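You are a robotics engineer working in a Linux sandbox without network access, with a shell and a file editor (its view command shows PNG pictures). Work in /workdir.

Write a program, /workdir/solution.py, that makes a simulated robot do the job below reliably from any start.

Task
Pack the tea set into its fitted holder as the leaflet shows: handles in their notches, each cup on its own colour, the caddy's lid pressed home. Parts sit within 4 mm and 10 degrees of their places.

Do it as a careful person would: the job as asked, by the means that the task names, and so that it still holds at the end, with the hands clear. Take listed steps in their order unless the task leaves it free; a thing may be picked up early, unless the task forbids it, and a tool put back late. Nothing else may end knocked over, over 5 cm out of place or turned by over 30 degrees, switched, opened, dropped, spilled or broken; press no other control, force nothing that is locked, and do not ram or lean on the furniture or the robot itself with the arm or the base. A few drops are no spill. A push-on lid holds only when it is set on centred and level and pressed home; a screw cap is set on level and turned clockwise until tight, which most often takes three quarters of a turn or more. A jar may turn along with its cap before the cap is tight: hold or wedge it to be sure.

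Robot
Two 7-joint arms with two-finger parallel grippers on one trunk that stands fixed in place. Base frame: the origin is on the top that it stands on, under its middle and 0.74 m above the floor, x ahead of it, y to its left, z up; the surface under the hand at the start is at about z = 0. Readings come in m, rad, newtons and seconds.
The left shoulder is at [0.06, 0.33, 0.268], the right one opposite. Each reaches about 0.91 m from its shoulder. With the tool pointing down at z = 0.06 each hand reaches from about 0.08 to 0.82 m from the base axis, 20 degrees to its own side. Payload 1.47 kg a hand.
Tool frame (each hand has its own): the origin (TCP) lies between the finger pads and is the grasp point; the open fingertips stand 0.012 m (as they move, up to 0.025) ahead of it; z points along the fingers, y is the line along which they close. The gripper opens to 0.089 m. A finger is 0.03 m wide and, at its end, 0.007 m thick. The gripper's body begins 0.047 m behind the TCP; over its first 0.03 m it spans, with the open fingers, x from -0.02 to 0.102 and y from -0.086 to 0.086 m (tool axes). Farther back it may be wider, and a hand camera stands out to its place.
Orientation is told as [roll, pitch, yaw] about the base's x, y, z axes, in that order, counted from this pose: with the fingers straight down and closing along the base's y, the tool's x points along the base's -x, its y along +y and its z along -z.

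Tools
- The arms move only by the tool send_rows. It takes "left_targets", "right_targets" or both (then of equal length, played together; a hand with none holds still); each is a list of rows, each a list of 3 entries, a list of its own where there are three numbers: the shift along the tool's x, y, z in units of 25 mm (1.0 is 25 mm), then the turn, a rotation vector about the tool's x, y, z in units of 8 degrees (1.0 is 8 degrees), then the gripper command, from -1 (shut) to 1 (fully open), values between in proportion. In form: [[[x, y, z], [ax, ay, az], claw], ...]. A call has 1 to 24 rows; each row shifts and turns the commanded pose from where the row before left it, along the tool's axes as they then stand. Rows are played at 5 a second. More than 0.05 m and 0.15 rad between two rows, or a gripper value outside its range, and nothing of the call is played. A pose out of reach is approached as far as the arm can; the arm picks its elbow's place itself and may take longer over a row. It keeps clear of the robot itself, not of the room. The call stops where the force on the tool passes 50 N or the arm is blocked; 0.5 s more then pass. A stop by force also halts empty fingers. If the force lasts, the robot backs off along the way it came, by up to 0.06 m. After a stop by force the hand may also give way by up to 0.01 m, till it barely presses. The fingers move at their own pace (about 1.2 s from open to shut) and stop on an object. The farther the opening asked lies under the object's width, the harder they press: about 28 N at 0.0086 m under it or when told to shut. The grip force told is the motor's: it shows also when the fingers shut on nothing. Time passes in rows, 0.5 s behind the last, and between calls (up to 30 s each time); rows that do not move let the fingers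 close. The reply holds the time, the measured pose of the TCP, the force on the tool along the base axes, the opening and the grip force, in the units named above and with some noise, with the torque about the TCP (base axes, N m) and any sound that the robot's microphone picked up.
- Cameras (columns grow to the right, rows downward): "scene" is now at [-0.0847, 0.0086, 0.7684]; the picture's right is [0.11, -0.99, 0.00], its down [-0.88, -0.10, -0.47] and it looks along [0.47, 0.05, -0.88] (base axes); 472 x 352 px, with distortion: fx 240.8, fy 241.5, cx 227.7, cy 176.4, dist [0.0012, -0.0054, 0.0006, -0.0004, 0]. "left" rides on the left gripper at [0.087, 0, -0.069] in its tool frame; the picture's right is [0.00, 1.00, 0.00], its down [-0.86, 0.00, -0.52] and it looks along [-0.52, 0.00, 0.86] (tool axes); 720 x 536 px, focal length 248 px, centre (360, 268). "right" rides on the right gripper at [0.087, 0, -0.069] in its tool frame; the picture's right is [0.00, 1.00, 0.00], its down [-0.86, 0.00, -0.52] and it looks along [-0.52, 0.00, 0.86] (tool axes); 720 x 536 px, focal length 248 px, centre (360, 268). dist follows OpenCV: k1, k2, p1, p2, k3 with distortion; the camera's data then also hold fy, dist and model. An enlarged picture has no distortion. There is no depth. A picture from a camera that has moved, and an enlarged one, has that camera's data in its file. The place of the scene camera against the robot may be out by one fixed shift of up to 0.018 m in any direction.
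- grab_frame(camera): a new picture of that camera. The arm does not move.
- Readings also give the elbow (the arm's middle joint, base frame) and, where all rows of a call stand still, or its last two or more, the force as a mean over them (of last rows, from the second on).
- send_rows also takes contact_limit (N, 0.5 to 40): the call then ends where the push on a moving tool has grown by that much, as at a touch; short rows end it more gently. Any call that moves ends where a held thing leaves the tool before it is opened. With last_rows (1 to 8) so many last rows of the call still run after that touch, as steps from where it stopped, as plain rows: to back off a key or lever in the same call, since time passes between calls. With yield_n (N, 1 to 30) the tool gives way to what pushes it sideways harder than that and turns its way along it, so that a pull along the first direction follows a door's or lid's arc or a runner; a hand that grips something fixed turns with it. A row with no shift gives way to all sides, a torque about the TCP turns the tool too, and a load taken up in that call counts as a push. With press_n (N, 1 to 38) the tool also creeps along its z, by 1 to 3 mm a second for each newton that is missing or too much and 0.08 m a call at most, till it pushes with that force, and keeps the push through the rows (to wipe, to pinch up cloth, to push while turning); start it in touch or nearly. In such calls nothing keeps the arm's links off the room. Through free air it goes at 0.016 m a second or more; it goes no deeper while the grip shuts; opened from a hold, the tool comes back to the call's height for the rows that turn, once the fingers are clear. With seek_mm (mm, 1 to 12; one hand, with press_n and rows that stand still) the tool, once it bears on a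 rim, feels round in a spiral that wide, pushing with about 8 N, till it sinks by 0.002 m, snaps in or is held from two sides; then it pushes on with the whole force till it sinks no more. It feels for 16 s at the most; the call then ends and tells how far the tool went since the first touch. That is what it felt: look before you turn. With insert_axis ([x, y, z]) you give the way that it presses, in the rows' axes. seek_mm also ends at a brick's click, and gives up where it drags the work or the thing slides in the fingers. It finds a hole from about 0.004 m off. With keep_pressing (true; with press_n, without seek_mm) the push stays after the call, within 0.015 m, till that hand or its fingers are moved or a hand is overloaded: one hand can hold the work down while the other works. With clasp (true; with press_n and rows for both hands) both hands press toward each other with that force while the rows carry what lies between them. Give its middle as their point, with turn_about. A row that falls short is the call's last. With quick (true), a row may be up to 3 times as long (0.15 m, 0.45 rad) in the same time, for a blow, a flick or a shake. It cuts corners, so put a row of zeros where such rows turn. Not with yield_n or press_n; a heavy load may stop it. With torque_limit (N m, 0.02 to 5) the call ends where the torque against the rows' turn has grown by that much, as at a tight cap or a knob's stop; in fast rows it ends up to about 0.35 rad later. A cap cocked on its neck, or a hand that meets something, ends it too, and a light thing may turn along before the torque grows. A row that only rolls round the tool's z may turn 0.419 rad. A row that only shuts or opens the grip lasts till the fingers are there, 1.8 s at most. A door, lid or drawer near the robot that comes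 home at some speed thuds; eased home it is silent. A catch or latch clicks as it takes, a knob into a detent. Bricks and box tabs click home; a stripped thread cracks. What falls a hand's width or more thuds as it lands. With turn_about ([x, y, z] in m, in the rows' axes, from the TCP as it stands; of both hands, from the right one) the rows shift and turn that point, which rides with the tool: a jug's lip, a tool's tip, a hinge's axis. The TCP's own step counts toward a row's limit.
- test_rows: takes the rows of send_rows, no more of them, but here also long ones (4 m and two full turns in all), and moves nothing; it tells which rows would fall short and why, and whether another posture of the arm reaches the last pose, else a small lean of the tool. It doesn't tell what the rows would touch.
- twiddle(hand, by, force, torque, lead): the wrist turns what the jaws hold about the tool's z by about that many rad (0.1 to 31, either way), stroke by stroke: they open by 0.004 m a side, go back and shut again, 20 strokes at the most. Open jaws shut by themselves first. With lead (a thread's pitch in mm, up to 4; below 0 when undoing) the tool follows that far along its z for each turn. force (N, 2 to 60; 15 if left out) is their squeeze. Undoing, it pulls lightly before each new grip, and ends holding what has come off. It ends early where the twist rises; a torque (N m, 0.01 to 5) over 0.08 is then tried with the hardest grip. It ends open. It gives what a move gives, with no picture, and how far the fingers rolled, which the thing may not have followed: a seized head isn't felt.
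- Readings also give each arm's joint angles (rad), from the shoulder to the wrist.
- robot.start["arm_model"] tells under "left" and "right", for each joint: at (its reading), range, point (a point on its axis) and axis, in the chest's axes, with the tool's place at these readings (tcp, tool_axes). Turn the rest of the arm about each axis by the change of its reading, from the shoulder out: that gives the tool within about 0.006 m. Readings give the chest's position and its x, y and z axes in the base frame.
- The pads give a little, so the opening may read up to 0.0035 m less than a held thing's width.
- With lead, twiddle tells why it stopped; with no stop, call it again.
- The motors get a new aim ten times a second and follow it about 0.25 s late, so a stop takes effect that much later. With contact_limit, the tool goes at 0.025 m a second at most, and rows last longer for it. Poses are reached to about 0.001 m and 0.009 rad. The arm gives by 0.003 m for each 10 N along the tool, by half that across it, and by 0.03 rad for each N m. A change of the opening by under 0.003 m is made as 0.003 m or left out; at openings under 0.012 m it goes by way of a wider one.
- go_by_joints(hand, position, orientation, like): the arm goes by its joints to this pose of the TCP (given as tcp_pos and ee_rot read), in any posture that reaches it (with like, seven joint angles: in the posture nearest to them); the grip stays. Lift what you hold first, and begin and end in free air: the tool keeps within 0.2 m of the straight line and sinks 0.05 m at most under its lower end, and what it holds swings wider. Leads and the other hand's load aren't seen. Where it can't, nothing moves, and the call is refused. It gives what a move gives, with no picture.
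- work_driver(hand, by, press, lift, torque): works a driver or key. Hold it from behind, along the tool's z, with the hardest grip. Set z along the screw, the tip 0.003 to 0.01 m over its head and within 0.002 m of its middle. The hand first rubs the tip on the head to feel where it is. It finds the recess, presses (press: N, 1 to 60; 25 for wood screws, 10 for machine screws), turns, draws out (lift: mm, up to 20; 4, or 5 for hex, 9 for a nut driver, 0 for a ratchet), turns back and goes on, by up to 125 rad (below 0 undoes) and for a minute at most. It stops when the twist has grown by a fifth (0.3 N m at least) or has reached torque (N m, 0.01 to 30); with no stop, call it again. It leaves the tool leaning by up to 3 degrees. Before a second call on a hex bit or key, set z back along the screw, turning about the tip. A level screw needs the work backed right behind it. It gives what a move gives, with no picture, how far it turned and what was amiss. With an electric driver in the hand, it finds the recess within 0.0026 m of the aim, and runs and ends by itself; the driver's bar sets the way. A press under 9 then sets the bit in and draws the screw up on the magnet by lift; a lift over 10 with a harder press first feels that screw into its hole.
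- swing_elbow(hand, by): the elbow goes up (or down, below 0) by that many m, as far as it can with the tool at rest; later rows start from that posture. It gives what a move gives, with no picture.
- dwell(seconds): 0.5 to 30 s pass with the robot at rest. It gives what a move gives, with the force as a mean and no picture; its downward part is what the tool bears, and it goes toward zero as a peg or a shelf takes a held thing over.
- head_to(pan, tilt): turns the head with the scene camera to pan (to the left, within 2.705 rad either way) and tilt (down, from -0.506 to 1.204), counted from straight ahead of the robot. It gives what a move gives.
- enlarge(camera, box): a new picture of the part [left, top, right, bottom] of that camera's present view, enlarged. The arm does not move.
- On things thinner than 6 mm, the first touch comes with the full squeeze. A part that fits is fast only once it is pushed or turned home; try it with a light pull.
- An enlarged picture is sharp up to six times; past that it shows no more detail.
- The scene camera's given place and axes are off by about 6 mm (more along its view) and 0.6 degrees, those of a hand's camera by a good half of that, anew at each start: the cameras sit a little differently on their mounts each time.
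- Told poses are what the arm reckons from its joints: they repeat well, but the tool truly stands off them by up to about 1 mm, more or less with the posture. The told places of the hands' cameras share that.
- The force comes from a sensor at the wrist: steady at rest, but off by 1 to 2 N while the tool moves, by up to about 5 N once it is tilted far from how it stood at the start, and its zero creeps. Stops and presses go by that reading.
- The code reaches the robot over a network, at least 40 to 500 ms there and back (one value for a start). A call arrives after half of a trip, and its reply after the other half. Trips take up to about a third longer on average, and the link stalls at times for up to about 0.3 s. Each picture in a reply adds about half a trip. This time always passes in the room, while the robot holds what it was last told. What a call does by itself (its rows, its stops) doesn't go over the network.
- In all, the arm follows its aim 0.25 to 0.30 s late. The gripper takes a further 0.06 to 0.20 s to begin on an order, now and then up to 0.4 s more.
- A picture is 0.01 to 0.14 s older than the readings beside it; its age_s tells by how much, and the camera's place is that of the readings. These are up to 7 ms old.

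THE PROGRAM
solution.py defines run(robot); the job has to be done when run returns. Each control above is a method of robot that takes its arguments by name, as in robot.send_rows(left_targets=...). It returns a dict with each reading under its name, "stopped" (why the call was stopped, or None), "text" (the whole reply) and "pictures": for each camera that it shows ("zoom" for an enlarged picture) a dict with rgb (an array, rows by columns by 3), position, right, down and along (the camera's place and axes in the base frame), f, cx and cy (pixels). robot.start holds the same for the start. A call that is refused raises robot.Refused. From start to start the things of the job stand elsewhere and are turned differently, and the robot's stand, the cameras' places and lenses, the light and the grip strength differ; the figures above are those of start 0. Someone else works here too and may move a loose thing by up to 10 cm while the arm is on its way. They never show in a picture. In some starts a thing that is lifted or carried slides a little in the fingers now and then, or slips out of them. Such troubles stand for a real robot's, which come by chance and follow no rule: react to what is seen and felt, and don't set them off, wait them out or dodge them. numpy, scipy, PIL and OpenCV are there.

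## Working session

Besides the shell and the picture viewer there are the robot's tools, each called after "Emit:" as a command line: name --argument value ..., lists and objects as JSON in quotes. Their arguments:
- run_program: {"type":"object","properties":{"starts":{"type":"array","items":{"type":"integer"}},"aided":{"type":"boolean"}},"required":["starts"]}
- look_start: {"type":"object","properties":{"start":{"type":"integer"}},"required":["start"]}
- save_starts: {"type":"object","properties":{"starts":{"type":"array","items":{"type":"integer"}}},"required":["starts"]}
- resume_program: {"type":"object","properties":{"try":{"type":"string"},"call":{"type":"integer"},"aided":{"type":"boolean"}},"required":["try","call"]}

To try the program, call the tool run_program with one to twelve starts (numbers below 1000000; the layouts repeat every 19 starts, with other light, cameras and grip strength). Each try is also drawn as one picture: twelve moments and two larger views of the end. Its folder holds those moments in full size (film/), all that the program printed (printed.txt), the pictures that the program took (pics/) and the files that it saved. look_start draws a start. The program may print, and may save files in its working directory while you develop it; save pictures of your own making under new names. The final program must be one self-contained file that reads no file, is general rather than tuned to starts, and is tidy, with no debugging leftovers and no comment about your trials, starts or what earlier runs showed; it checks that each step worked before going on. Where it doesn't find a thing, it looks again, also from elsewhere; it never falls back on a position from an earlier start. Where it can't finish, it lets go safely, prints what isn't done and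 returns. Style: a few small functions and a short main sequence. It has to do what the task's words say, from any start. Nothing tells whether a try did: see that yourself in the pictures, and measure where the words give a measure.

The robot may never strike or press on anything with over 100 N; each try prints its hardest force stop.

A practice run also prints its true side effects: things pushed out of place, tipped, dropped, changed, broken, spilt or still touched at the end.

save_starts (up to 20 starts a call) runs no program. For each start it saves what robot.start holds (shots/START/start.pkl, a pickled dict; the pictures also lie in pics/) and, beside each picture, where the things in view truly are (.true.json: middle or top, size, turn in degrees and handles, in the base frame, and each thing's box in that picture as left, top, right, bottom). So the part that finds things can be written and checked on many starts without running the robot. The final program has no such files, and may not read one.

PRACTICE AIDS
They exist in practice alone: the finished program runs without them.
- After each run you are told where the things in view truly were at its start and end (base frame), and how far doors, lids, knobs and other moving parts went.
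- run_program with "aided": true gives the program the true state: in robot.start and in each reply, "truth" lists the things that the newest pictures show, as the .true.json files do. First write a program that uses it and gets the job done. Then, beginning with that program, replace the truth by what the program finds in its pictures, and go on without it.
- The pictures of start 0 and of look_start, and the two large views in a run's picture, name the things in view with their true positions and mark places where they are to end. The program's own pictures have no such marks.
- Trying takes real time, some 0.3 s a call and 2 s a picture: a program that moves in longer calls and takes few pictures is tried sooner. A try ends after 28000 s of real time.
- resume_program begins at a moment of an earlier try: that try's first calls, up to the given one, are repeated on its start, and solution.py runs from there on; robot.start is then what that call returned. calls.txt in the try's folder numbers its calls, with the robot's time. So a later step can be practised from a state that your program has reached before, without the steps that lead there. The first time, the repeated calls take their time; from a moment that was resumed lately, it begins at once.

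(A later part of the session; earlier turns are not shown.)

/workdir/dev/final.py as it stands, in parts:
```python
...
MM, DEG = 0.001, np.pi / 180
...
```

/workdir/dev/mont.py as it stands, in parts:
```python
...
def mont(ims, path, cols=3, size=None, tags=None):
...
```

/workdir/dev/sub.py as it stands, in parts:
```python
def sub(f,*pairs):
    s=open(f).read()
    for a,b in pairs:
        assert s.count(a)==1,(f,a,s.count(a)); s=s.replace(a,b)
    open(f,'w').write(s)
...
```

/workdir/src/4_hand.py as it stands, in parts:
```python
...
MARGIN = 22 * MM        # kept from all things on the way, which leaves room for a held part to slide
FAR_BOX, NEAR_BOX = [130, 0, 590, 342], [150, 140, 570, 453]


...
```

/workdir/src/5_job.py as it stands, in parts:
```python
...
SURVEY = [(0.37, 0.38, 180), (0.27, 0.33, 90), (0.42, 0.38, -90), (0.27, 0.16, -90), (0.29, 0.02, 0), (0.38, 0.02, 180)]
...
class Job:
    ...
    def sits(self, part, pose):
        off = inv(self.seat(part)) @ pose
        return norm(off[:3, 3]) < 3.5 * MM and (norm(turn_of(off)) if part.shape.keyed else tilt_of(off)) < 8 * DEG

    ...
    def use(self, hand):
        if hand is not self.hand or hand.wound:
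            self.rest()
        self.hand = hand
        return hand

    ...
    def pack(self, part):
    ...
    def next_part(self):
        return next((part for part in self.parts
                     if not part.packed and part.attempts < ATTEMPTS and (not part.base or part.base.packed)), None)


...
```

```bash
cd /workdir && sed -n '/the job$/,$p' dev/final.py; grep -n "log(\|Spy\|keep(\|#D\|truth\|open(" dev/final.py
```

```text
# ---------------------------------------------------------------- the job

SLACK = 8 * MM                      # by which the jaws open wider than a part to let it go
SURVEY = [(0.37, 0.38, 180), (0.27, 0.33, 90), (0.42, 0.38, -90), (0.27, 0.16, -90), (0.29, 0.02, 0), (0.38, 0.02, 180)]
HOLDER_SPOTS = grid(0.2, 0.5, -0.25, 0.25, HOLDER_TOP, 7 * MM)
LEAFLET_SPOTS = grid(0.4, 0.7, -0.3, 0.3, TABLE_TOP, 7 * MM)
ATTEMPTS = 8


def grips(part):
    """Tool poses in the part's frame, by lean about the jaws' line, turn about the part's axis and shift along it."""
    hold, leans, turns, shifts, lengthwise = part.hold, range(-45, 46, 15), range(-90, 90, 15), [0], (0, 0, -1)
    if part.shape is TONGS:
        turns, shifts, lengthwise = [0], range(-30, 31, 10), (1, 0, 0)
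    elif part.toppled:
        leans, shifts = range(-165, 181, 15), range(0, int(hold.height) - 3, 10)
    elif part.shape.keyed:
        turns = range(-45, 46, 15)
    back = frame((0, 0, hold.depth * MM - fingertip(hold.width * MM)))
    spots = {shift: (np.multiply(shift, lengthwise) + (0, 0, hold.height)) * MM for shift in shifts}
    return {(lean, turn + half, shift): frame(spot, yaw=(turn + half) * DEG) @ DOWN @ frame(pitch=lean * DEG) @ back
            for lean in leans for turn in turns for half in (0, 180) for shift, spot in spots.items()}


def oddness(part, lean, turn, shift):
    """How far a grip is from the plainest. Teapot and pitcher have twelve flats, which hold better than their edges."""
    return (abs(lean) + abs(shift)) / 30 + part.shape.keyed * ((1 + np.cos(turn * DEG)) / 4 + (turn % 30 == 0) / 3)


def load_box(part, held):
    """The box round a held part, in the tool's frame."""
    points = apply(held, part.shape.surface)
    return block(*np.c_[points.min(0), points.max(0)].ravel() / MM)


class Job:
    """What is known of the things on the table, and the steps that pack them."""

    def __init__(self, robot):
        self.parts, self.hands = tea_set(), [Hand(robot, 'left'), Hand(robot, 'right')]
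        self.hand, self.holder, self.leaflet = self.hands[1], None, None
        self.survey_heights = cycle((0.3, 0.24))

    # What stands where

    def where(self, part):
        """A packed part's pose is kept in the holder's frame, a loose part's in the robot's."""
        return self.holder @ part.pose if part.packed else part.pose

    def seat(self, part):
        if part.base:
            rim = self.where(part.base) @ frame((0, 0, part.base.shape.rims[0][0, 2]))
            return frame(rim[:3, 3] - (0, 0, part.sunk * MM))
        return self.holder @ frame(np.r_[part.well, -part.sunk] * MM, yaw=-90 * DEG)

    def sits(self, part, pose):
        off = inv(self.seat(part)) @ pose
        return norm(off[:3, 3]) < 3.5 * MM and (norm(turn_of(off)) if part.shape.keyed else tilt_of(off)) < 8 * DEG

    def cloud(self, but=None):
        """Points on all the things whose places are known."""
        things = [(HOLDER, self.holder), (LEAFLET, self.leaflet)]
        things += [(part.shape, self.where(part)) for part in self.parts if part is not but]
        points = [apply(pose, shape.surface) for shape, pose in things if pose is not None]
        return np.vstack([np.zeros((0, 3)), *points])

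    def on_holder(self, spots, margin=0):
        return (np.abs(apply(inv(self.holder), spots))[:, :2] < np.add((0.095, 0.14), margin)).all(1)

    def in_the_open(self, spots):
        """The spots that are neither under the robot's trunk nor behind the leaflet, whose drawings look like parts."""
        spots = spots[norm(spots[:, :2], axis=1) > 0.13]
        if self.leaflet is None:
            return spots
        x, y, _ = apply(inv(self.leaflet), spots).T
        return spots[(x < 0) | (abs(y) > 0.25)]

    def rest(self):
        hand = self.hand
        hand.withdraw(0.2)
        hand.opening = WIDE
        with suppress(Setback):
            hand.travel(hand.home, self.cloud())
        hand.unwind()

    def use(self, hand):
        if hand is not self.hand or hand.wound:
            self.rest()
        self.hand = hand
        return hand

    # Finding things

    def view_from(self, pose, box=FAR_BOX):
        self.hand.travel(pose, self.cloud())
        return self.hand.look(box)

    def views_over_holder(self, height, box):
        return [self.view_from(self.holder @ frame((0, 0, height), yaw=yaw * self.hand.sign * DEG) @ DOWN, box)
                for yaw in (90, -90)]

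    def calibrate(self, views):
        """Find the holder in two views that face each other, and calibrate the hand's camera on it."""
        hand = self.hand
        (first, score), (second, _) = (find_rigid(HOLDER, [view], HOLDER_SPOTS, spins(80), FREE) for view in views)
        if score < SEEN or apart(first, second) > 0.04:
            raise Setback('the holder was not found')
        holder = frame((*(first + second)[:2, 3] / 2, HOLDER_TOP), yaw=np.arctan2(first[1, 0], first[0, 0]))
        hand.mount = inv(views[0].told) @ holder @ inv(first) @ views[0].camera
        self.holder = calibrate(hand, holder, views)
        self.holder = calibrate(hand, self.holder, views + self.views_over_holder(0.11, NEAR_BOX))
        board = apply(self.holder, along(rectangle(-110, 110, -180, 180, -28), 5 * MM)[0])
        hand.board_tint = np.median(gather(views, lambda view: view.tint, board), axis=0)

    def find_holder(self, views, blinds=()):
        """Measure where the holder is now: it is loose."""
        packed = [apply(self.where(part), solid) for part in self.parts if part.packed for solid in part.shape.solids]
        masked = [view.without([*packed, *blinds]) for view in views]
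        found = fit(HOLDER, self.holder, masked, UPRIGHT)
        if found[1] < SEEN + 0.1:
            found = max(found, find_rigid(HOLDER, views, HOLDER_SPOTS, spins(80), LEVEL), key=by_score)
        if found[1] < SEEN:
            raise Setback('the holder was not found')
        self.holder = found[0]

    def share_wells(self, views):
        """Give each cup the well of its colour."""
        cups = [part for part in self.parts if part.shape is CUP]
        floors = [apply(self.holder, ring(4, -cups[0].sunk, *well)) for well in CUP_WELLS]
        likeness = [[gather(views, lambda view: view.likeness(cup.tints), floor).mean() for floor in floors]
                    for cup in cups]
        for cup, well in zip(cups, linear_sum_assignment(likeness, maximize=True)[1]):
            cup.well = CUP_WELLS[well]

    def assign(self, parts, found):
        """Share the sightings' places among the parts so that the scores add up to the most. Gives the parts seen."""
        places, best = [], {}
        for part, pose, score in sorted((sighting for sighting in found if sighting[2] > SEEN), key=lambda s: -s[2]):
            middle = apply(pose, part.shape.middle)[:2]
            place = next((k for k, other in enumerate(places) if norm(middle - other) < 0.03), len(places))
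            places += [middle] * (place == len(places))
            best.setdefault((parts.index(part), place), (score, pose))
        scores = [[best.get((row, place), [0])[0] for place in range(len(places))] for row in range(len(parts))]
        pairs = [pair for pair in zip(*linear_sum_assignment(scores, maximize=True)) if pair in best]
        for row, place in pairs:
            parts[row].pose = best[row, place][1]
        return [parts[row] for row, _ in pairs]

    def survey(self):
        """Look over the table with both hands for the holder, the leaflet and the parts that are not packed."""
        loose, found, middle_views = [part for part in self.parts if not part.packed], [], []
        height = next(self.survey_heights)
        for hand in self.hands[::-1]:
            self.use(hand).opening = WIDE
            views = [self.view_from(frame((x, y * hand.sign, height), yaw=yaw * hand.sign * DEG) @ DOWN)
                     for x, y, yaw in SURVEY]
            if hand.board_tint is None:
                self.calibrate(views[-2:])
            else:
                self.find_holder(views[-2:])
            spots = grid(0.04, 0.6, -0.03, 0.64, 3 * MM, 2.5 * MM) * (1, hand.sign, 1)
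            spots = self.in_the_open(spots[~self.on_holder(spots, 0.01)])
            found += [(part, pose, score) for part in loose for pose, score in sightings(part, views, spots)
                      if abs(part.shape.lowest(pose) - BOARD_TOP / 2) < 6 * MM]
            middle_views += views[2:]
        self.assign(loose, found)
        if self.leaflet is None:
            self.share_wells(middle_views[-2:])
        turns = [frame(yaw=yaw * DEG) for yaw in range(-30, 31, 3)]
        self.leaflet, _ = find_rigid(LEAFLET, middle_views, LEAFLET_SPOTS, turns, LEVEL)

    def plausible(self, part, pose, views):
        """Whether the pose is over the table, clear of the other parts, and not just the holder's straight edges."""
        taken = [apply(self.where(other), other.shape.middle) for other in self.parts
                 if other is not part and other.pose is not None]
        edges = [apply(self.holder, rim[[k - 1, k]]) for rim in HOLDER.rims[:2] for k in range(4)]
        hits, seen = evidence(part.shape, pose, [view.without(edges) for view in views])
        return (part.shape.lowest(pose) > -4 * MM and hits > SEEN * seen
                and all(norm(place - apply(pose, part.shape.middle)) > 0.025 for place in taken))

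    def look_round(self, part):
        """Look for a part from three sides of the place where it was last, however it may lie. Tells if it was seen."""
        near = part.pose
        hand = self.use(min(self.hands, key=lambda hand: norm(near[:2, 3] - hand.base)))
        hand.opening = WIDE
        radius, bearing = hand.polar(near)[:2]
        views = [self.view_from(hand.unpolar(max(radius, 0.24), bearing, 0.22, 0, 0, twist * DEG))
                 for twist in (-80, 0, 80)]
        x, y = near[:2, 3]
        spots = grid(x - 0.15, x + 0.15, y - 0.15, y + 0.15, 3 * MM, 2.5 * MM)
        upper, cloud = self.on_holder(spots), self.cloud(but=part)
        spots = np.vstack([spots[~upper], cloud[(cloud[:, 2] > HOLDER_TOP + 0.015) & self.on_holder(cloud)],
                           *(spots[upper] * (1, 1, 0) + (0, 0, HOLDER_TOP - sunk) for sunk in (0, 0.012))])
        found = [(pose, score) for pose, score in sightings(part, views, self.in_the_open(spots))
                 if self.plausible(part, pose, views)]
        found += [match_resting(part, near, views), match(part, [self.seat(part)], views, LEVEL)]
        return self.assign([part], [(part, *sighting) for sighting in found])

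    def find(self, part):
        """Look as widely as it takes: after a failure the old views are not trusted."""
        if part.attempts > 1:
            self.rest()
        if part.pose is None or part.attempts % 3 == 0:
            self.survey()
        if part.pose is None or part.attempts > 1 and not self.look_round(part):
            raise Setback('it was not found')

    # Choosing a grip

    def costs(self, part, pose, spare, approach=()):
        """For each grip that has room with the part at the pose, and at these distances before: how awkward it is."""
        cloud = np.vstack([self.cloud(but=part), apply(pose, part.shape.surface)])
        local = apply(inv(pose), cloud)
        cloud = cloud[(norm(local[:, :2], axis=1) > (part.hold.width / 2 + 5) * MM) & (norm(local, axis=1) < 0.3)]
        boxes, costs = gripper(part.hold.width * MM + spare), {}
        for key, grip in grips(part).items():
            tool = pose @ grip
            strain = self.hand.strain(tool)
            if strain < np.inf and all(clearance(boxes, backed(tool, by), cloud).min() > ROOM for by in (0, *approach)):
                tightness = np.maximum(6 * MM / clearance(boxes, tool, cloud) - 0.4, 0).sum()
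                costs[key] = strain + tightness + oddness(part, *key)
        return costs

    def plan(self, part, seat):
        """Choose a hand. Gives its grip and the part's turn in the seat for which there is room, or else None."""
        table = grips(part)
        for hand in sorted(self.hands, key=lambda hand: norm(part.pose[:2, 3] - hand.base)):
            self.use(hand)
            picks = self.costs(part, part.pose, part.hold.spare * MM, (0.015, 0.03))
            puts = self.costs(part, raised(seat, part.gap * MM), SLACK)
            pairs = [(picks[a] + puts[b] + 0.6 * part.leans.count(a[0]), a, b) for a in picks for b in puts
                     if a == b or a[0] == b[0] and not part.shape.keyed]
            tried, out_of_reach = 0, set()
            for _, a, b in sorted(pairs):
                if a in out_of_reach or tried > 40:
                    continue
                tried += 1
                pick, put = part.pose @ table[a], seat @ table[b]
                if not hand.reaches(backed(pick, 0.06), pick):
                    out_of_reach.add(a)
                elif hand.reaches(raised(pick, 0.03), raised(put, 0.05), put):
                    part.leans += (a[0],)
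                    return table[a], frame(yaw=(b[1] - a[1]) * DEG)
        return None

    # Handling a part

    def pick(self, part, grip):
        """Look at the part from close by, grip it and lift it."""
        hand = self.hand
        hand.opening = (part.hold.width + part.hold.spare) * MM
        pose, score = match_resting(part, part.pose, [self.view_from(backed(part.pose @ grip, 0.06), NEAR_BOX)])
        if score < SEEN or apart(pose, part.pose) > 9 * MM:
            raise Setback('it is not where it was')
        part.pose = pose
        hand.move(backed(pose @ grip, 0.045))
        if hand.feel(pose @ grip) > 3 * MM:
            raise Setback('the fingers met something')
        hand.grip(0)
        if not hand.holds or abs(hand.width - part.hold.width * MM) > 4.5 * MM and not part.toppled:
            raise Setback('the grip missed it')
        hand.gripped = hand.held = inv(hand.pose) @ pose
        hand.move(raised(hand.pose, 15 * MM), step=8 * MM)
        self.measure(part)

    def measure(self, part):
        """See how the part sits in the hand. Gives the view."""
        hand = self.hand
        view = hand.look(NEAR_BOX)
        pose, score = match_held(part, hand.pose @ hand.gripped, view, hand.pose)
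        if not hand.holds or score < SEEN / 2:
            raise Setback('it is not in the hand as it should be')
        hand.held = inv(hand.pose) @ pose
        if tilt_of(inv(hand.gripped) @ hand.held) > 20 * DEG:
            raise Setback('it has swung in the hand')
        return view

    def line_up(self, part, spin):
        """Carry the part over its seat, and look at both till they agree."""
        hand = self.hand
        for _ in range(4):
            hover = raised(self.seat(part) @ spin @ inv(hand.held), part.sunk * MM + MARGIN)
            if apart(hand.pose, hover) > 8 * MM:
                hand.travel(hover, self.cloud(but=part), load_box(part, hand.held))
            else:
                hand.move(hover)
            view = self.measure(part)
            self.find_holder([view], [apply(hand.pose @ hand.held, solid) for solid in part.shape.solids])
            off = inv(raised(self.seat(part) @ spin, part.sunk * MM + MARGIN)) @ hand.pose @ hand.held
            if norm(off[:3, 3]) < 2 * MM and norm(turn_of(off)) < 3 * DEG:
                return

    def put(self, part, spin):
        """Lower the part into its seat by touch. If it keeps catching on the rim, feel round for the seat."""
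        hand = self.hand
        for attempt in range(3):
            self.line_up(part, spin)
            seated = self.seat(part) @ spin @ inv(hand.held)
            deep_enough = seated[2, 3] + (part.sunk / 2 if part.gap else 3) * MM
            hand.move(raised(seated, (part.sunk + 5) * MM))
            hand.feel(raised(seated, (part.gap or -4) * MM))
            if attempt == 2 and not part.shape.keyed and hand.pose[2, 3] > deep_enough:
                hand.play([hand.pose] * 2, press_n=6, seek_mm=4, insert_axis=(-hand.pose[2, :3]).tolist())
            if hand.pose[2, 3] < deep_enough or not hand.holds:
                return
            hand.move(raised(seated, part.sunk * MM + MARGIN), step=8 * MM)
        raise Setback('it does not go into its seat')

    def stand_up(self, part):
        """Hold the part over the freest spot of the table, as upright as there is room for."""
        hand, cloud = self.hand, self.cloud(but=part)
        spots = grid(0.28, 0.45, 0.1, 0.45, BOARD_TOP, 0.02) * (1, hand.sign, 1)
        spot = max(spots, key=lambda spot: norm(cloud[::10, :2] - spot[:2], axis=1).min())
        bearing, choices = hand.polar(frame(spot))[1], []
        for lean in np.arange(-60, 61, 5) * DEG:
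            for twist in np.arange(-150, 151, 30) * DEG:
                tool = hand.unpolar(0, bearing, 0, 0, lean, twist)
                pose = tool @ hand.held
                tool = frame(spot - (*pose[:2, 3], part.shape.lowest(pose))) @ tool
                if clearance(gripper(hand.width + SLACK), tool, cloud).min() > ROOM:
                    choices.append((raised(tool, MARGIN), tilt_of(pose) + abs(twist) / 30))
        for tool, _ in sorted(choices, key=by_score):
            if hand.reaches(raised(hand.pose, 0.03), raised(tool, 0.03), raised(tool, -MARGIN)):
                return hand.travel(tool, cloud, load_box(part, hand.held))

    def set_down(self, part):
        """Stand the part on the table, if it is still in the hand."""
        hand = self.hand
        hand.grip(0)
        if hand.holds:
            with suppress(Setback):
                self.stand_up(part)
            hand.feel(raised(hand.pose, -4 * MM - part.shape.lowest(hand.pose @ hand.held)))

    def let_go(self, part):
        hand = self.hand
        if hand.held is not None:
            part.pose, hand.held = hand.pose @ hand.held, None
        if hand.holds:
            hand.grip(max(hand.width, part.hold.width * MM) + SLACK)
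        hand.rise(0.05)

    def make_room(self, part):
        """Set the part's nearest loose neighbour aside."""
        loose = [other for other in self.parts if other is not part and not other.packed and other.pose is not None]
        nearest = min(loose, key=lambda other: apart(other.pose, part.pose), default=None)
        if nearest and apart(nearest.pose, part.pose) < 0.1:
            self.carry(nearest, aside=True)

    def carry(self, part, aside=False):
        """Take the part to its seat or, if no one grip serves at both ends, to a better place on the table."""
        direct = not (aside or part.toppled) and self.plan(part, self.seat(part))
        plan = direct or self.plan(part, part.pose)
        if not plan:
            if not aside:
                self.make_room(part)
            raise Setback('no grip has room')
        grip, spin = plan
        try:
            self.pick(part, grip)
            if not direct:
                raise Setback(f'the {part.name} had to be set down elsewhere first')
            self.put(part, spin)
        except Exception:
            if self.hand.held is not None:
                self.set_down(part)
            raise
        finally:
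            self.let_go(part)

    def seen_in_seat(self, part, views):
        """The part's pose if the views show it in its seat, or else None."""
        seat = self.seat(part)
        pose, score = match(part, [seat], [view.without(floor=seat[2, 3] + part.sunk * MM) for view in views], LEVEL)
        return pose if score > SEEN and self.sits(part, pose) else None

    def press(self, lid):
        """Push the lid home with the shut fingertips on its middle, till it snaps."""
        hand = self.hand
        top = self.seat(lid)[:3, 3] + (0, 0, lid.shape.surface[:, 2].max() + fingertip(0))
        tool = hand.unpolar(*hand.polar(frame(top))[:3], 0, 0, hand.polar(hand.pose)[5])
        hand.grip(0)
        for _ in range(2):
            hand.move(raised(tool, 0.05), raised(tool, 0.015))
            hand.feel(raised(tool, -4 * MM))
            hand.play([hand.pose] * 15, press_n=38)
            hand.rise(0.035)
            if any('snap' in either.heard for either in self.hands):
                return
        raise Setback('it does not snap home')

    def pack(self, part):
        part.attempts += 1
        self.find(part)
        pose = part.pose
        if part.shape is CADDY_LID or not self.sits(part, pose):
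            self.carry(part)
            pose = self.seen_in_seat(part, [self.hand.look(NEAR_BOX)])
        if pose is None:
            raise Setback('it does not sit in its seat')
        if part.shape is CADDY_LID:
            self.press(part)
        part.pose, part.packed = inv(self.holder) @ (pose if part.shape is CADDY else self.seat(part)), True

    def inspect(self):
        """Look over the holder once more, for any part on top that has left its seat since it was packed."""
        self.use(self.hand).opening = WIDE
        views = self.views_over_holder(0.17, NEAR_BOX)
        self.find_holder(views)
        for part in self.parts:
            on_top = part.packed and all(other.base is not part for other in self.parts)
            if on_top and self.seen_in_seat(part, views) is None:
                part.pose, part.packed = self.where(part), False

    def next_part(self):
        return next((part for part in self.parts
                     if not part.packed and part.attempts < ATTEMPTS and (not part.base or part.base.packed)), None)


def run(robot):
    job = Job(robot)
    for hand in job.hands:
        hand.unwind()
    while part := job.next_part():
        try:
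            job.pack(part)
            if not job.next_part():
                job.inspect()
        except (Setback, robot.Refused) as setback:
            print(f'{part.name}: {setback}')
    job.rest()
    left = [part.name for part in job.parts if not part.packed]
    print('Not packed: ' + ', '.join(left) if left else 'The tea set is packed.')
242:        logs = np.log(cv2.GaussianBlur(rgb, (0, 0), 1.5) + 0.02)
786:    def in_the_open(self, spots):
878:            spots = self.in_the_open(spots[~self.on_holder(spots, 0.01)])
910:        found = [(pose, score) for pose, score in sightings(part, views, self.in_the_open(spots))
```

```bash
cd /workdir && cat > /tmp/e5.py <<'EOF'
import sys; sys.path.insert(0,'dev')
from sub import *
G,S,V,H,J=['src/'+f for f in ('1_geometry.py','2_shapes.py','3_vision.py','4_hand.py','5_job.py')]
sub(J,
('''SLACK = 8 * MM                      # by which the jaws open wider than a part to let it go
SURVEY''','''ATTEMPTS = 8            # for each part
SLACK = 8 * MM          # by which the jaws open wider than a part to let it go

# Where to look: x, y and yaw of the left hand's views (the right hand's mirror them), and the areas to be searched.
SURVEY'''),
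("TABLE_TOP, 7 * MM)\nATTEMPTS = 8\n","TABLE_TOP, 7 * MM)\n"),
('''    def use(self, hand):
''','''    def use(self, hand):
        """Make it the working hand. The other goes home first, and so does an arm whose joints are wound up."""
'''),
('''    def pack(self, part):
''','''    def pack(self, part):
        """One attempt: find the part, seat it and see that it sits."""
'''),
('''    def next_part(self):
''','''    def next_part(self):
        """The first part in the leaflet's order that is still to be packed, and can be."""
'''))
sub(H,
("FAR_BOX, NEAR_BOX = [130, 0, 590, 342], [150, 140, 570, 453]\n","FAR_BOX, NEAR_BOX = [130, 0, 590, 342], [150, 140, 570, 453]    # the parts of a picture that are enlarged\n"))
EOF
python /tmp/e5.py && ./build.sh && cp dev/final.py solution.py && awk 'length>120' solution.py; python -c "import solution; print(solution.run)"; md5sum solution.py; cp solution.py dev/final_A.py; rm -rf __pycache__
```

```text
1154 dev/final.py
<function run at 0x7f84737cccc0>
4e23b64d51ee6ad6a5a79173be88a2cd  solution.py
```

Emit:
run_program --starts '[1001,1002,1003,1004,1005]'

```text
start 1001: the program ran to its end; ended at 676 s after 330 calls; force stops 0; side effects: none; picture: runs/027_start1001/film.png
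truly, at the start (base frame, m): clay teapot middle [0.475, 0.162, 0.032], turned -92.0 degrees; deep infuser middle [0.372, 0.325, 0.024], turned 78.0 degrees; clay teapot lid middle [0.25, 0.391, 0.017], turned 71.0 degrees; white pitcher middle [0.287, 0.22, 0.035], turned 75.0 degrees; shallow sieve middle [0.18, 0.241, 0.012], turned 26.0 degrees; small white cup middle [0.472, -0.385, 0.024], turned 95.0 degrees; small green cup middle [0.215, -0.258, 0.024], turned 26.0 degrees; small blue cup middle [0.182, -0.327, 0.021], turned -104.0 degrees; small yellow cup middle [0.33, -0.204, 0.024], turned -46.0 degrees; red tea caddy middle [0.472, -0.197, 0.034], turned 102.0 degrees; bamboo tongs middle [0.472, -0.05, 0.014], turned -124.0 degrees; gold caddy lid middle [0.374, -0.288, 0.014], turned -111.0 degrees; fitted tea holder middle [0.32, -0.02, 0.02], turned -90.0 degrees; tea board middle [0.35, -0.02, 0.003], turned -90.0 degrees; tea set leaflet middle [0.625, -0.02, 0.133], turned -90.0 degrees
truly, at the end (base frame, m): clay teapot middle [0.369, 0.06, 0.046], turned -88.0 degrees; deep infuser middle [0.369, 0.062, 0.058], turned 48.0 degrees; clay teapot lid middle [0.369, 0.062, 0.082], turned -63.0 degrees; white pitcher middle [0.369, -0.047, 0.049], turned -90.0 degrees; shallow sieve middle [0.369, -0.041, 0.073], turned -21.0 degrees; small white cup middle [0.294, 0.076, 0.038], turned 139.0 degrees; small green cup middle [0.295, 0.012, 0.038], turned 26.0 degrees; small blue cup middle [0.295, -0.051, 0.038], turned 29.0 degrees; small yellow cup middle [0.295, -0.117, 0.038], turned -166.0 degrees; red tea caddy middle [0.369, -0.123, 0.048], turned 161.0 degrees; bamboo tongs middle [0.248, -0.019, 0.036], turned -90.0 degrees;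 gold caddy lid middle [0.369, -0.123, 0.072], turned -65.0 degrees
teapot: it is not where it was
The tea set is packed.

start 1002: the program ran to its end; ended at 669 s after 307 calls; force stops 0; side effects: none; picture: runs/027_start1002/film.png
truly, at the start (base frame, m): clay teapot middle [0.425, 0.201, 0.032], turned 110.0 degrees; deep infuser middle [0.35, 0.301, 0.024], turned -180.0 degrees; clay teapot lid middle [0.428, 0.378, 0.02], turned 29.0 degrees; white pitcher middle [0.233, 0.221, 0.035], turned 119.0 degrees; shallow sieve middle [0.307, 0.367, 0.015], turned -176.0 degrees; small white cup middle [0.427, -0.417, 0.024], turned -53.0 degrees; small green cup middle [0.329, -0.32, 0.024], turned -28.0 degrees; small blue cup middle [0.288, -0.396, 0.024], turned -62.0 degrees; small yellow cup middle [0.327, -0.211, 0.024], turned -108.0 degrees; red tea caddy middle [0.434, -0.201, 0.034], turned 154.0 degrees; bamboo tongs middle [0.465, -0.02, 0.014], turned -90.0 degrees; gold caddy lid middle [0.255, -0.26, 0.014], turned 87.0 degrees; fitted tea holder middle [0.32, -0.02, 0.02], turned -90.0 degrees; tea set leaflet middle [0.633, 0.062, 0.133], turned -90.0 degrees; tea board middle [0.35, -0.02, 0.003], turned -90.0 degrees; television power key middle [0.684, 0.37, 0.321], slid to -0.0 (shut 0.0, open 0.002)
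truly, at the end (base frame, m): clay teapot middle [0.369, 0.061, 0.046], turned -90.0 degrees; deep infuser middle [0.368, 0.062, 0.058], turned 89.0 degrees; clay teapot lid middle [0.369, 0.062, 0.082], turned -31.0 degrees; white pitcher middle [0.369, -0.046, 0.049], turned -90.0 degrees; shallow sieve middle [0.369, -0.041, 0.073], turned 140.0 degrees; small white cup middle [0.294, 0.077, 0.038], turned 7.0 degrees; small green cup middle [0.295, 0.012, 0.038], turned 32.0 degrees; small blue cup middle [0.295, -0.052, 0.038], turned 28.0 degrees; small yellow cup middle [0.295, -0.116, 0.038], turned 148.0 degrees; red tea caddy middle [0.37, -0.123, 0.048], turned -116.0 degrees; bamboo tongs middle [0.248, -0.02, 0.036], turned -90.0 degrees; gold caddy lid middle [0.37, -0.123, 0.072], turned 103.0 degrees; television power key middle [0.684, 0.37, 0.321], slid to -0.0 (shut 0.0, open 0.002)
truly, parts that move: television power key slides from 0 (shut) to 2 (open) mm: -0 at the start, -0 to -0 on the way, -0 at the end
The tea set is packed.

start 1003: the program ran to its end; ended at 647 s after 321 calls; force stops 0; side effects: none; picture: runs/027_start1003/film.png
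truly, at the start (base frame, m): clay teapot middle [0.469, 0.162, 0.032], turned 102.0 degrees; deep infuser middle [0.375, 0.212, 0.024], turned 70.0 degrees; clay teapot lid middle [0.512, 0.345, 0.018], turned 104.0 degrees; white pitcher middle [0.331, 0.333, 0.035], turned -85.0 degrees; shallow sieve middle [0.203, 0.259, 0.015], turned 36.0 degrees; small white cup middle [0.341, -0.345, 0.024], turned 147.0 degrees; small green cup middle [0.222, -0.25, 0.024], turned -161.0 degrees; small blue cup middle [0.233, -0.37, 0.024], turned 134.0 degrees; small yellow cup middle [0.321, -0.217, 0.024], turned 31.0 degrees; red tea caddy middle [0.471, -0.191, 0.034], turned -131.0 degrees; bamboo tongs middle [0.48, -0.022, 0.014], turned 76.0 degrees; gold caddy lid middle [0.455, -0.377, 0.014], turned -96.0 degrees; fitted tea holder middle [0.32, -0.02, 0.02], turned -90.0 degrees; tea set leaflet middle [0.62, 0.015, 0.133], turned -90.0 degrees; tea board middle [0.35, -0.02, 0.003], turned -90.0 degrees
truly, at the end (base frame, m): clay teapot middle [0.369, 0.061, 0.046], turned -91.0 degrees; deep infuser middle [0.368, 0.062, 0.058], turned 11.0 degrees; clay teapot lid middle [0.368, 0.062, 0.082], turned 60.0 degrees; white pitcher middle [0.368, -0.047, 0.049], turned -90.0 degrees; shallow sieve middle [0.368, -0.041, 0.073], turned 20.0 degrees; small white cup middle [0.294, 0.077, 0.038], turned 148.0 degrees; small green cup middle [0.295, 0.013, 0.038], turned -86.0 degrees; small blue cup middle [0.294, -0.052, 0.038], turned -106.0 degrees; small yellow cup middle [0.294, -0.117, 0.038], turned -12.0 degrees; red tea caddy middle [0.368, -0.124, 0.048], turned -101.0 degrees; bamboo tongs middle [0.247, -0.02, 0.036], turned -90.0 degrees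; gold caddy lid middle [0.368, -0.124, 0.072], turned -6.0 degrees
truly, parts that move: television wall switch turns from -8 (shut) to 8 (open) degrees: 8 at the start, 8 to 8 on the way, 8 at the end
The tea set is packed.

start 1004: the program ran to its end; ended at 678 s after 341 calls; force stops 0; side effects: none; picture: runs/027_start1004/film.png
truly, at the start (base frame, m): clay teapot middle [0.41, 0.284, 0.032], turned 166.0 degrees; deep infuser middle [0.413, 0.487, 0.022], turned 150.0 degrees; clay teapot lid middle [0.34, 0.405, 0.02], turned -90.0 degrees; white pitcher middle [0.288, 0.278, 0.035], turned 7.0 degrees; shallow sieve middle [0.197, 0.434, 0.015], turned -133.0 degrees; small white cup middle [0.185, -0.139, 0.022], turned -143.0 degrees; small green cup middle [0.368, -0.266, 0.024], turned 0.0 degrees; small blue cup middle [0.296, -0.21, 0.024], turned 38.0 degrees; small yellow cup middle [0.456, -0.059, 0.024], turned -162.0 degrees; red tea caddy middle [0.325, -0.131, 0.034], turned 113.0 degrees; bamboo tongs middle [0.465, 0.08, 0.014], turned -90.0 degrees; gold caddy lid middle [0.469, -0.205, 0.014], turned 4.0 degrees; tea set leaflet middle [0.625, 0.08, 0.133], turned -90.0 degrees; fitted tea holder middle [0.32, 0.08, 0.02], turned -90.0 degrees; tea board middle [0.35, 0.08, 0.003], turned -90.0 degrees
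truly, at the end (base frame, m): clay teapot middle [0.369, 0.162, 0.046], turned -90.0 degrees; deep infuser middle [0.369, 0.163, 0.058], turned -1.0 degrees; clay teapot lid middle [0.369, 0.162, 0.082], turned -105.0 degrees; white pitcher middle [0.369, 0.053, 0.049], turned -90.0 degrees; shallow sieve middle [0.369, 0.059, 0.073], turned 166.0 degrees; small white cup middle [0.295, 0.178, 0.038], turned -114.0 degrees; small green cup middle [0.294, 0.112, 0.038], turned 47.0 degrees; small blue cup middle [0.295, 0.049, 0.038], turned 97.0 degrees; small yellow cup middle [0.295, -0.015, 0.038], turned -26.0 degrees; red tea caddy middle [0.369, -0.022, 0.048], turned 112.0 degrees; bamboo tongs middle [0.247, 0.08, 0.036], turned -90.0 degrees; gold caddy lid middle [0.369, -0.022, 0.072], turned 18.0 degrees
caddy: the grip missed it
The tea set is packed.

start 1005: the program ran to its end; ended at 682 s after 307 calls; force stops 0; side effects: none; picture: runs/027_start1005/film.png
truly, at the start (base frame, m): clay teapot middle [0.469, 0.191, 0.032], turned 80.0 degrees; deep infuser middle [0.486, 0.366, 0.024], turned 39.0 degrees; clay teapot lid middle [0.333, 0.389, 0.02], turned 46.0 degrees; white pitcher middle [0.255, 0.238, 0.035], turned 97.0 degrees; shallow sieve middle [0.165, 0.361, 0.009], turned 30.0 degrees; small white cup middle [0.486, -0.236, 0.024], turned -34.0 degrees; small green cup middle [0.431, -0.363, 0.024], turned 43.0 degrees; small blue cup middle [0.286, -0.264, 0.024], turned 134.0 degrees; small yellow cup middle [0.362, -0.156, 0.024], turned -4.0 degrees; red tea caddy middle [0.447, -0.15, 0.034], turned -168.0 degrees; bamboo tongs middle [0.467, -0.026, 0.014], turned 67.0 degrees; gold caddy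 lid middle [0.503, -0.327, 0.014], turned -85.0 degrees; tea set leaflet middle [0.622, 0.02, 0.133], turned -90.0 degrees; fitted tea holder middle [0.32, 0.03, 0.02], turned -90.0 degrees; tea board middle [0.35, 0.03, 0.003], turned -90.0 degrees
truly, at the end (base frame, m): clay teapot middle [0.368, 0.111, 0.046], turned -90.0 degrees; deep infuser middle [0.369, 0.112, 0.058], turned -62.0 degrees; clay teapot lid middle [0.37, 0.112, 0.082], turned -14.0 degrees; white pitcher middle [0.369, 0.003, 0.049], turned -90.0 degrees; shallow sieve middle [0.368, 0.008, 0.073], turned -46.0 degrees; small white cup middle [0.295, 0.127, 0.038], turned -5.0 degrees; small green cup middle [0.295, 0.062, 0.038], turned 154.0 degrees; small blue cup middle [0.295, -0.002, 0.038], turned 134.0 degrees; small yellow cup middle [0.295, -0.066, 0.038], turned 57.0 degrees; red tea caddy middle [0.369, -0.073, 0.048], turned -152.0 degrees; bamboo tongs middle [0.247, 0.029, 0.036], turned -90.0 degrees; gold caddy lid middle [0.369, -0.073, 0.072], turned -10.0 degrees
The tea set is packed.
```

```bash
cd /workdir && ls runs/027_start1001/film runs/027_start1001/pics | head -30; cat > dev/ends.py <<'EOF'
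import sys,glob; sys.path.insert(0,'dev')
import numpy as np; from PIL import Image; from mont import mont
ims=[];tags=[]
for d in sorted(glob.glob('runs/'+sys.argv[1]+'_*')):
    f=sorted(glob.glob(d+'/pics/*_zoom.png'),key=lambda f:int(f.split('/')[-1].split('_')[0]))[-1]
    ims.append(np.array(Image.open(f).convert('RGB').resize((600,447)))); tags.append(d.split('start')[1])
mont(ims,'view/ends.png',3,tags=tags)
EOF
python dev/ends.py 027
```

```text
runs/027_start1001/film:
00_0s.png
01_29s.png
02_53s.png
03_104s.png
04_170s.png
05_206s.png
06_258s.png
07_305s.png
08_380s.png
09_471s.png
10_554s.png
11_676s.png

runs/027_start1001/pics:
000_left.json
000_left.png
000_right.json
000_right.png
000_scene.json
000_scene.png
007_zoom.json
007_zoom.png
010_zoom.json
010_zoom.png
014_zoom.json
014_zoom.png
016_zoom.json
016_zoom.png
020_zoom.json
```

View /workdir/view/ends.png

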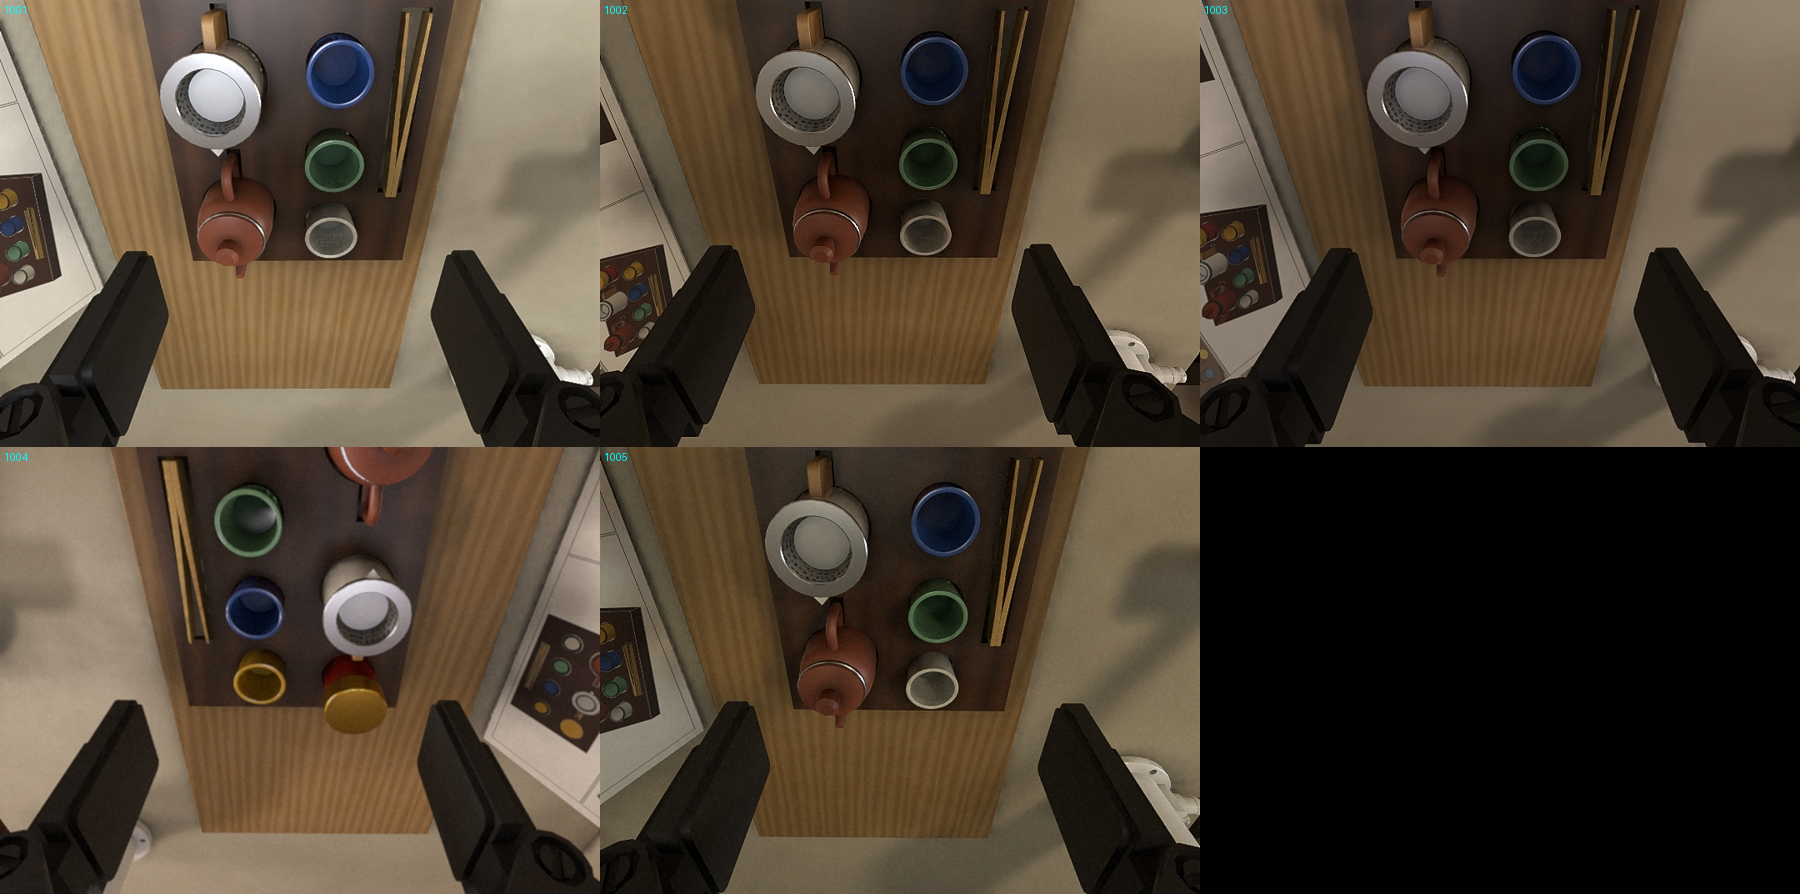

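Emit:
run_program --starts '[1006,1007,1008,1009,1010]'

```text
start 1006: the program ran to its end; ended at 666 s after 296 calls; force stops 0; side effects: none; picture: runs/028_start1006/film.png
truly, at the start (base frame, m): clay teapot middle [0.394, 0.195, 0.032], turned -104.0 degrees; deep infuser middle [0.403, 0.394, 0.021], turned -66.0 degrees; clay teapot lid middle [0.206, 0.19, 0.02], turned 15.0 degrees; white pitcher middle [0.293, 0.197, 0.035], turned -168.0 degrees; shallow sieve middle [0.193, 0.335, 0.014], turned 25.0 degrees; small white cup middle [0.415, -0.402, 0.024], turned 69.0 degrees; small green cup middle [0.238, -0.258, 0.024], turned 104.0 degrees; small blue cup middle [0.28, -0.324, 0.024], turned 77.0 degrees; small yellow cup middle [0.311, -0.239, 0.024], turned 19.0 degrees; red tea caddy middle [0.453, -0.205, 0.034], turned -30.0 degrees; bamboo tongs middle [0.465, -0.02, 0.014], turned -90.0 degrees; gold caddy lid middle [0.479, -0.361, 0.014], turned -177.0 degrees; tea set leaflet middle [0.625, -0.02, 0.133], turned -90.0 degrees; fitted tea holder middle [0.32, -0.02, 0.02], turned -90.0 degrees; tea board middle [0.35, -0.02, 0.003], turned -90.0 degrees
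truly, at the end (base frame, m): clay teapot middle [0.368, 0.061, 0.046], turned -91.0 degrees; deep infuser middle [0.369, 0.062, 0.058], turned 155.0 degrees; clay teapot lid middle [0.369, 0.062, 0.082], turned 0.0 degrees; white pitcher middle [0.369, -0.047, 0.049], turned -90.0 degrees; shallow sieve middle [0.37, -0.041, 0.073], turned -38.0 degrees; small white cup middle [0.294, 0.076, 0.038], turned 84.0 degrees; small green cup middle [0.294, 0.011, 0.038], turned -152.0 degrees; small blue cup middle [0.296, -0.052, 0.038], turned 92.0 degrees; small yellow cup middle [0.295, -0.116, 0.038], turned -10.0 degrees; red tea caddy middle [0.369, -0.122, 0.048], turned 14.0 degrees; bamboo tongs middle [0.248, -0.02, 0.036], turned -90.0 degrees; gold caddy lid middle [0.369, -0.122, 0.072], turned -132.0 degrees
The tea set is packed.

start 1007: the program ran to its end; ended at 657 s after 294 calls; force stops 0; side effects: none; picture: runs/028_start1007/film.png
truly, at the start (base frame, m): clay teapot middle [0.466, 0.24, 0.032], turned -78.0 degrees; deep infuser middle [0.422, 0.442, 0.021], turned -43.0 degrees; clay teapot lid middle [0.494, 0.377, 0.02], turned -177.0 degrees; white pitcher middle [0.239, 0.248, 0.035], turned -170.0 degrees; shallow sieve middle [0.225, 0.421, 0.015], turned -51.0 degrees; small white cup middle [0.404, -0.357, 0.024], turned -133.0 degrees; small green cup middle [0.39, -0.255, 0.024], turned 153.0 degrees; small blue cup middle [0.289, -0.247, 0.024], turned 37.0 degrees; small yellow cup middle [0.379, -0.179, 0.024], turned -105.0 degrees; red tea caddy middle [0.445, -0.18, 0.034], turned -90.0 degrees; bamboo tongs middle [0.493, -0.035, 0.014], turned -80.0 degrees; gold caddy lid middle [0.182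, -0.081, 0.011], turned -14.0 degrees; tea set leaflet middle [0.625, 0.03, 0.133], turned -90.0 degrees; fitted tea holder middle [0.32, 0.03, 0.02], turned -90.0 degrees; tea board middle [0.35, 0.03, 0.003], turned -90.0 degrees
truly, at the end (base frame, m): clay teapot middle [0.369, 0.111, 0.046], turned -90.0 degrees; deep infuser middle [0.369, 0.111, 0.058], turned 165.0 degrees; clay teapot lid middle [0.369, 0.111, 0.082], turned 138.0 degrees; white pitcher middle [0.368, 0.003, 0.049], turned -90.0 degrees; shallow sieve middle [0.368, 0.009, 0.073], turned -111.0 degrees; small white cup middle [0.295, 0.126, 0.038], turned -117.0 degrees; small green cup middle [0.294, 0.062, 0.038], turned -163.0 degrees; small blue cup middle [0.295, -0.002, 0.038], turned 116.0 degrees; small yellow cup middle [0.295, -0.066, 0.038], turned -14.0 degrees; red tea caddy middle [0.368, -0.073, 0.048], turned -44.0 degrees; bamboo tongs middle [0.247, 0.03, 0.036], turned -90.0 degrees; gold caddy lid middle [0.368, -0.073, 0.072], turned 48.0 degrees
The tea set is packed.

start 1008: the program ran to its end; ended at 662 s after 333 calls; force stops 0; side effects: none; picture: runs/028_start1008/film.png
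truly, at the start (base frame, m): clay teapot middle [0.418, 0.185, 0.032], turned 146.0 degrees; deep infuser middle [0.435, 0.316, 0.024], turned 61.0 degrees; clay teapot lid middle [0.286, 0.378, 0.02], turned 95.0 degrees; white pitcher middle [0.26, 0.207, 0.035], turned -139.0 degrees; shallow sieve middle [0.204, 0.333, 0.015], turned -61.0 degrees; small white cup middle [0.41, -0.287, 0.024], turned -168.0 degrees; small green cup middle [0.515, -0.382, 0.022], turned -141.0 degrees; small blue cup middle [0.298, -0.3, 0.024], turned -15.0 degrees; small yellow cup middle [0.401, -0.21, 0.024], turned -36.0 degrees; red tea caddy middle [0.475, -0.179, 0.034], turned -169.0 degrees; bamboo tongs middle [0.465, -0.02, 0.014], turned -90.0 degrees; gold caddy lid middle [0.359, -0.398, 0.014], turned 155.0 degrees; tea set leaflet middle [0.626, -0.088, 0.133], turned -90.0 degrees; tea board middle [0.35, -0.02, 0.003], turned -90.0 degrees; fitted tea holder middle [0.32, -0.02, 0.02], turned -90.0 degrees
truly, at the end (base frame, m): clay teapot middle [0.369, 0.06, 0.046], turned -90.0 degrees; deep infuser middle [0.369, 0.061, 0.058], turned -24.0 degrees; clay teapot lid middle [0.369, 0.061, 0.082], turned 65.0 degrees; white pitcher middle [0.369, -0.047, 0.049], turned -90.0 degrees; shallow sieve middle [0.368, -0.042, 0.073], turned -122.0 degrees; small white cup middle [0.294, 0.076, 0.038], turned 160.0 degrees; small green cup middle [0.295, 0.012, 0.038], turned -53.0 degrees; small blue cup middle [0.294, -0.051, 0.038], turned 1.0 degrees; small yellow cup middle [0.295, -0.115, 0.038], turned -141.0 degrees; red tea caddy middle [0.369, -0.123, 0.048], turned -108.0 degrees; bamboo tongs middle [0.248, -0.02, 0.036], turned -90.0 degrees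; gold caddy lid middle [0.369, -0.123, 0.072], turned -160.0 degrees
The tea set is packed.

start 1009: the program ran to its end; ended at 748 s after 340 calls; force stops 0; side effects: none; picture: runs/028_start1009/film.png
truly, at the start (base frame, m): clay teapot middle [0.426, 0.288, 0.032], turned 87.0 degrees; deep infuser middle [0.416, 0.494, 0.021], turned 104.0 degrees; clay teapot lid middle [0.415, 0.412, 0.02], turned 120.0 degrees; white pitcher middle [0.232, 0.296, 0.035], turned -17.0 degrees; shallow sieve middle [0.218, 0.434, 0.015], turned -157.0 degrees; small white cup middle [0.248, -0.156, 0.024], turned 75.0 degrees; small green cup middle [0.373, -0.288, 0.024], turned -97.0 degrees; small blue cup middle [0.187, -0.29, 0.022], turned -18.0 degrees; small yellow cup middle [0.4, -0.125, 0.024], turned 153.0 degrees; red tea caddy middle [0.477, -0.099, 0.034], turned -124.0 degrees; bamboo tongs middle [0.458, 0.138, 0.014], turned -79.0 degrees; gold caddy lid middle [0.414, -0.199, 0.014], turned 41.0 degrees; tea set leaflet middle [0.626, 0.138, 0.133], turned -90.0 degrees; fitted tea holder middle [0.32, 0.08, 0.02], turned -90.0 degrees; tea board middle [0.35, 0.08, 0.003], turned -90.0 degrees
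truly, at the end (base frame, m): clay teapot middle [0.369, 0.161, 0.046], turned -90.0 degrees; deep infuser middle [0.369, 0.162, 0.058], turned -48.0 degrees; clay teapot lid middle [0.369, 0.162, 0.082], turned 105.0 degrees; white pitcher middle [0.369, 0.053, 0.049], turned -90.0 degrees; shallow sieve middle [0.369, 0.058, 0.073], turned 156.0 degrees; small white cup middle [0.295, 0.177, 0.038], turned 30.0 degrees; small green cup middle [0.294, 0.112, 0.038], turned -67.0 degrees; small blue cup middle [0.294, 0.048, 0.038], turned 132.0 degrees; small yellow cup middle [0.295, -0.015, 0.038], turned -118.0 degrees; red tea caddy middle [0.368, -0.022, 0.048], turned -109.0 degrees; bamboo tongs middle [0.248, 0.08, 0.036], turned -90.0 degrees; gold caddy lid middle [0.368, -0.022, 0.072], turned 41.0 degrees
pitcher: it is not where it was
The tea set is packed.

start 1010: the program ran to its end; ended at 772 s after 402 calls; force stops 0; side effects: none; picture: runs/028_start1010/film.png
truly, at the start (base frame, m): clay teapot middle [0.425, 0.301, 0.032], turned 110.0 degrees; deep infuser middle [0.38, 0.408, 0.024], turned -170.0 degrees; clay teapot lid middle [0.361, 0.489, 0.018], turned -157.0 degrees; white pitcher middle [0.182, 0.284, 0.033], turned 130.0 degrees; shallow sieve middle [0.177, 0.39, 0.009], turned 126.0 degrees; small white cup middle [0.347, -0.248, 0.024], turned -11.0 degrees; small green cup middle [0.224, -0.101, 0.024], turned -80.0 degrees; small blue cup middle [0.077, -0.207, 0.018], turned -1.0 degrees; small yellow cup middle [0.385, -0.116, 0.024], turned -15.0 degrees; red tea caddy middle [0.466, -0.136, 0.034], turned 135.0 degrees; bamboo tongs middle [0.446, 0.144, 0.014], turned 99.0 degrees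; gold caddy lid middle [0.444, -0.286, 0.014], turned -28.0 degrees; fitted tea holder middle [0.32, 0.08, 0.02], turned -90.0 degrees; tea board middle [0.35, 0.08, 0.003], turned -90.0 degrees; tea set leaflet middle [0.621, 0.093, 0.133], turned -89.0 degrees
truly, at the end (base frame, m): clay teapot middle [0.368, 0.161, 0.046], turned -90.0 degrees; deep infuser middle [0.368, 0.162, 0.058], turned 83.0 degrees; clay teapot lid middle [0.369, 0.162, 0.082], turned 88.0 degrees; white pitcher middle [0.369, 0.053, 0.049], turned -90.0 degrees; shallow sieve middle [0.368, 0.059, 0.073], turned 48.0 degrees; small white cup middle [0.295, 0.177, 0.038], turned 4.0 degrees; small green cup middle [0.295, 0.112, 0.038], turned -94.0 degrees; small blue cup middle [0.295, 0.048, 0.038], turned 43.0 degrees; small yellow cup middle [0.294, -0.015, 0.038], turned 75.0 degrees; red tea caddy middle [0.369, -0.022, 0.048], turned 164.0 degrees; bamboo tongs middle [0.247, 0.081, 0.036], turned -90.0 degrees; gold caddy lid middle [0.369, -0.022, 0.072], turned 8.0 degrees
pitcher: the pitcher had to be set down elsewhere first
The tea set is packed.
```

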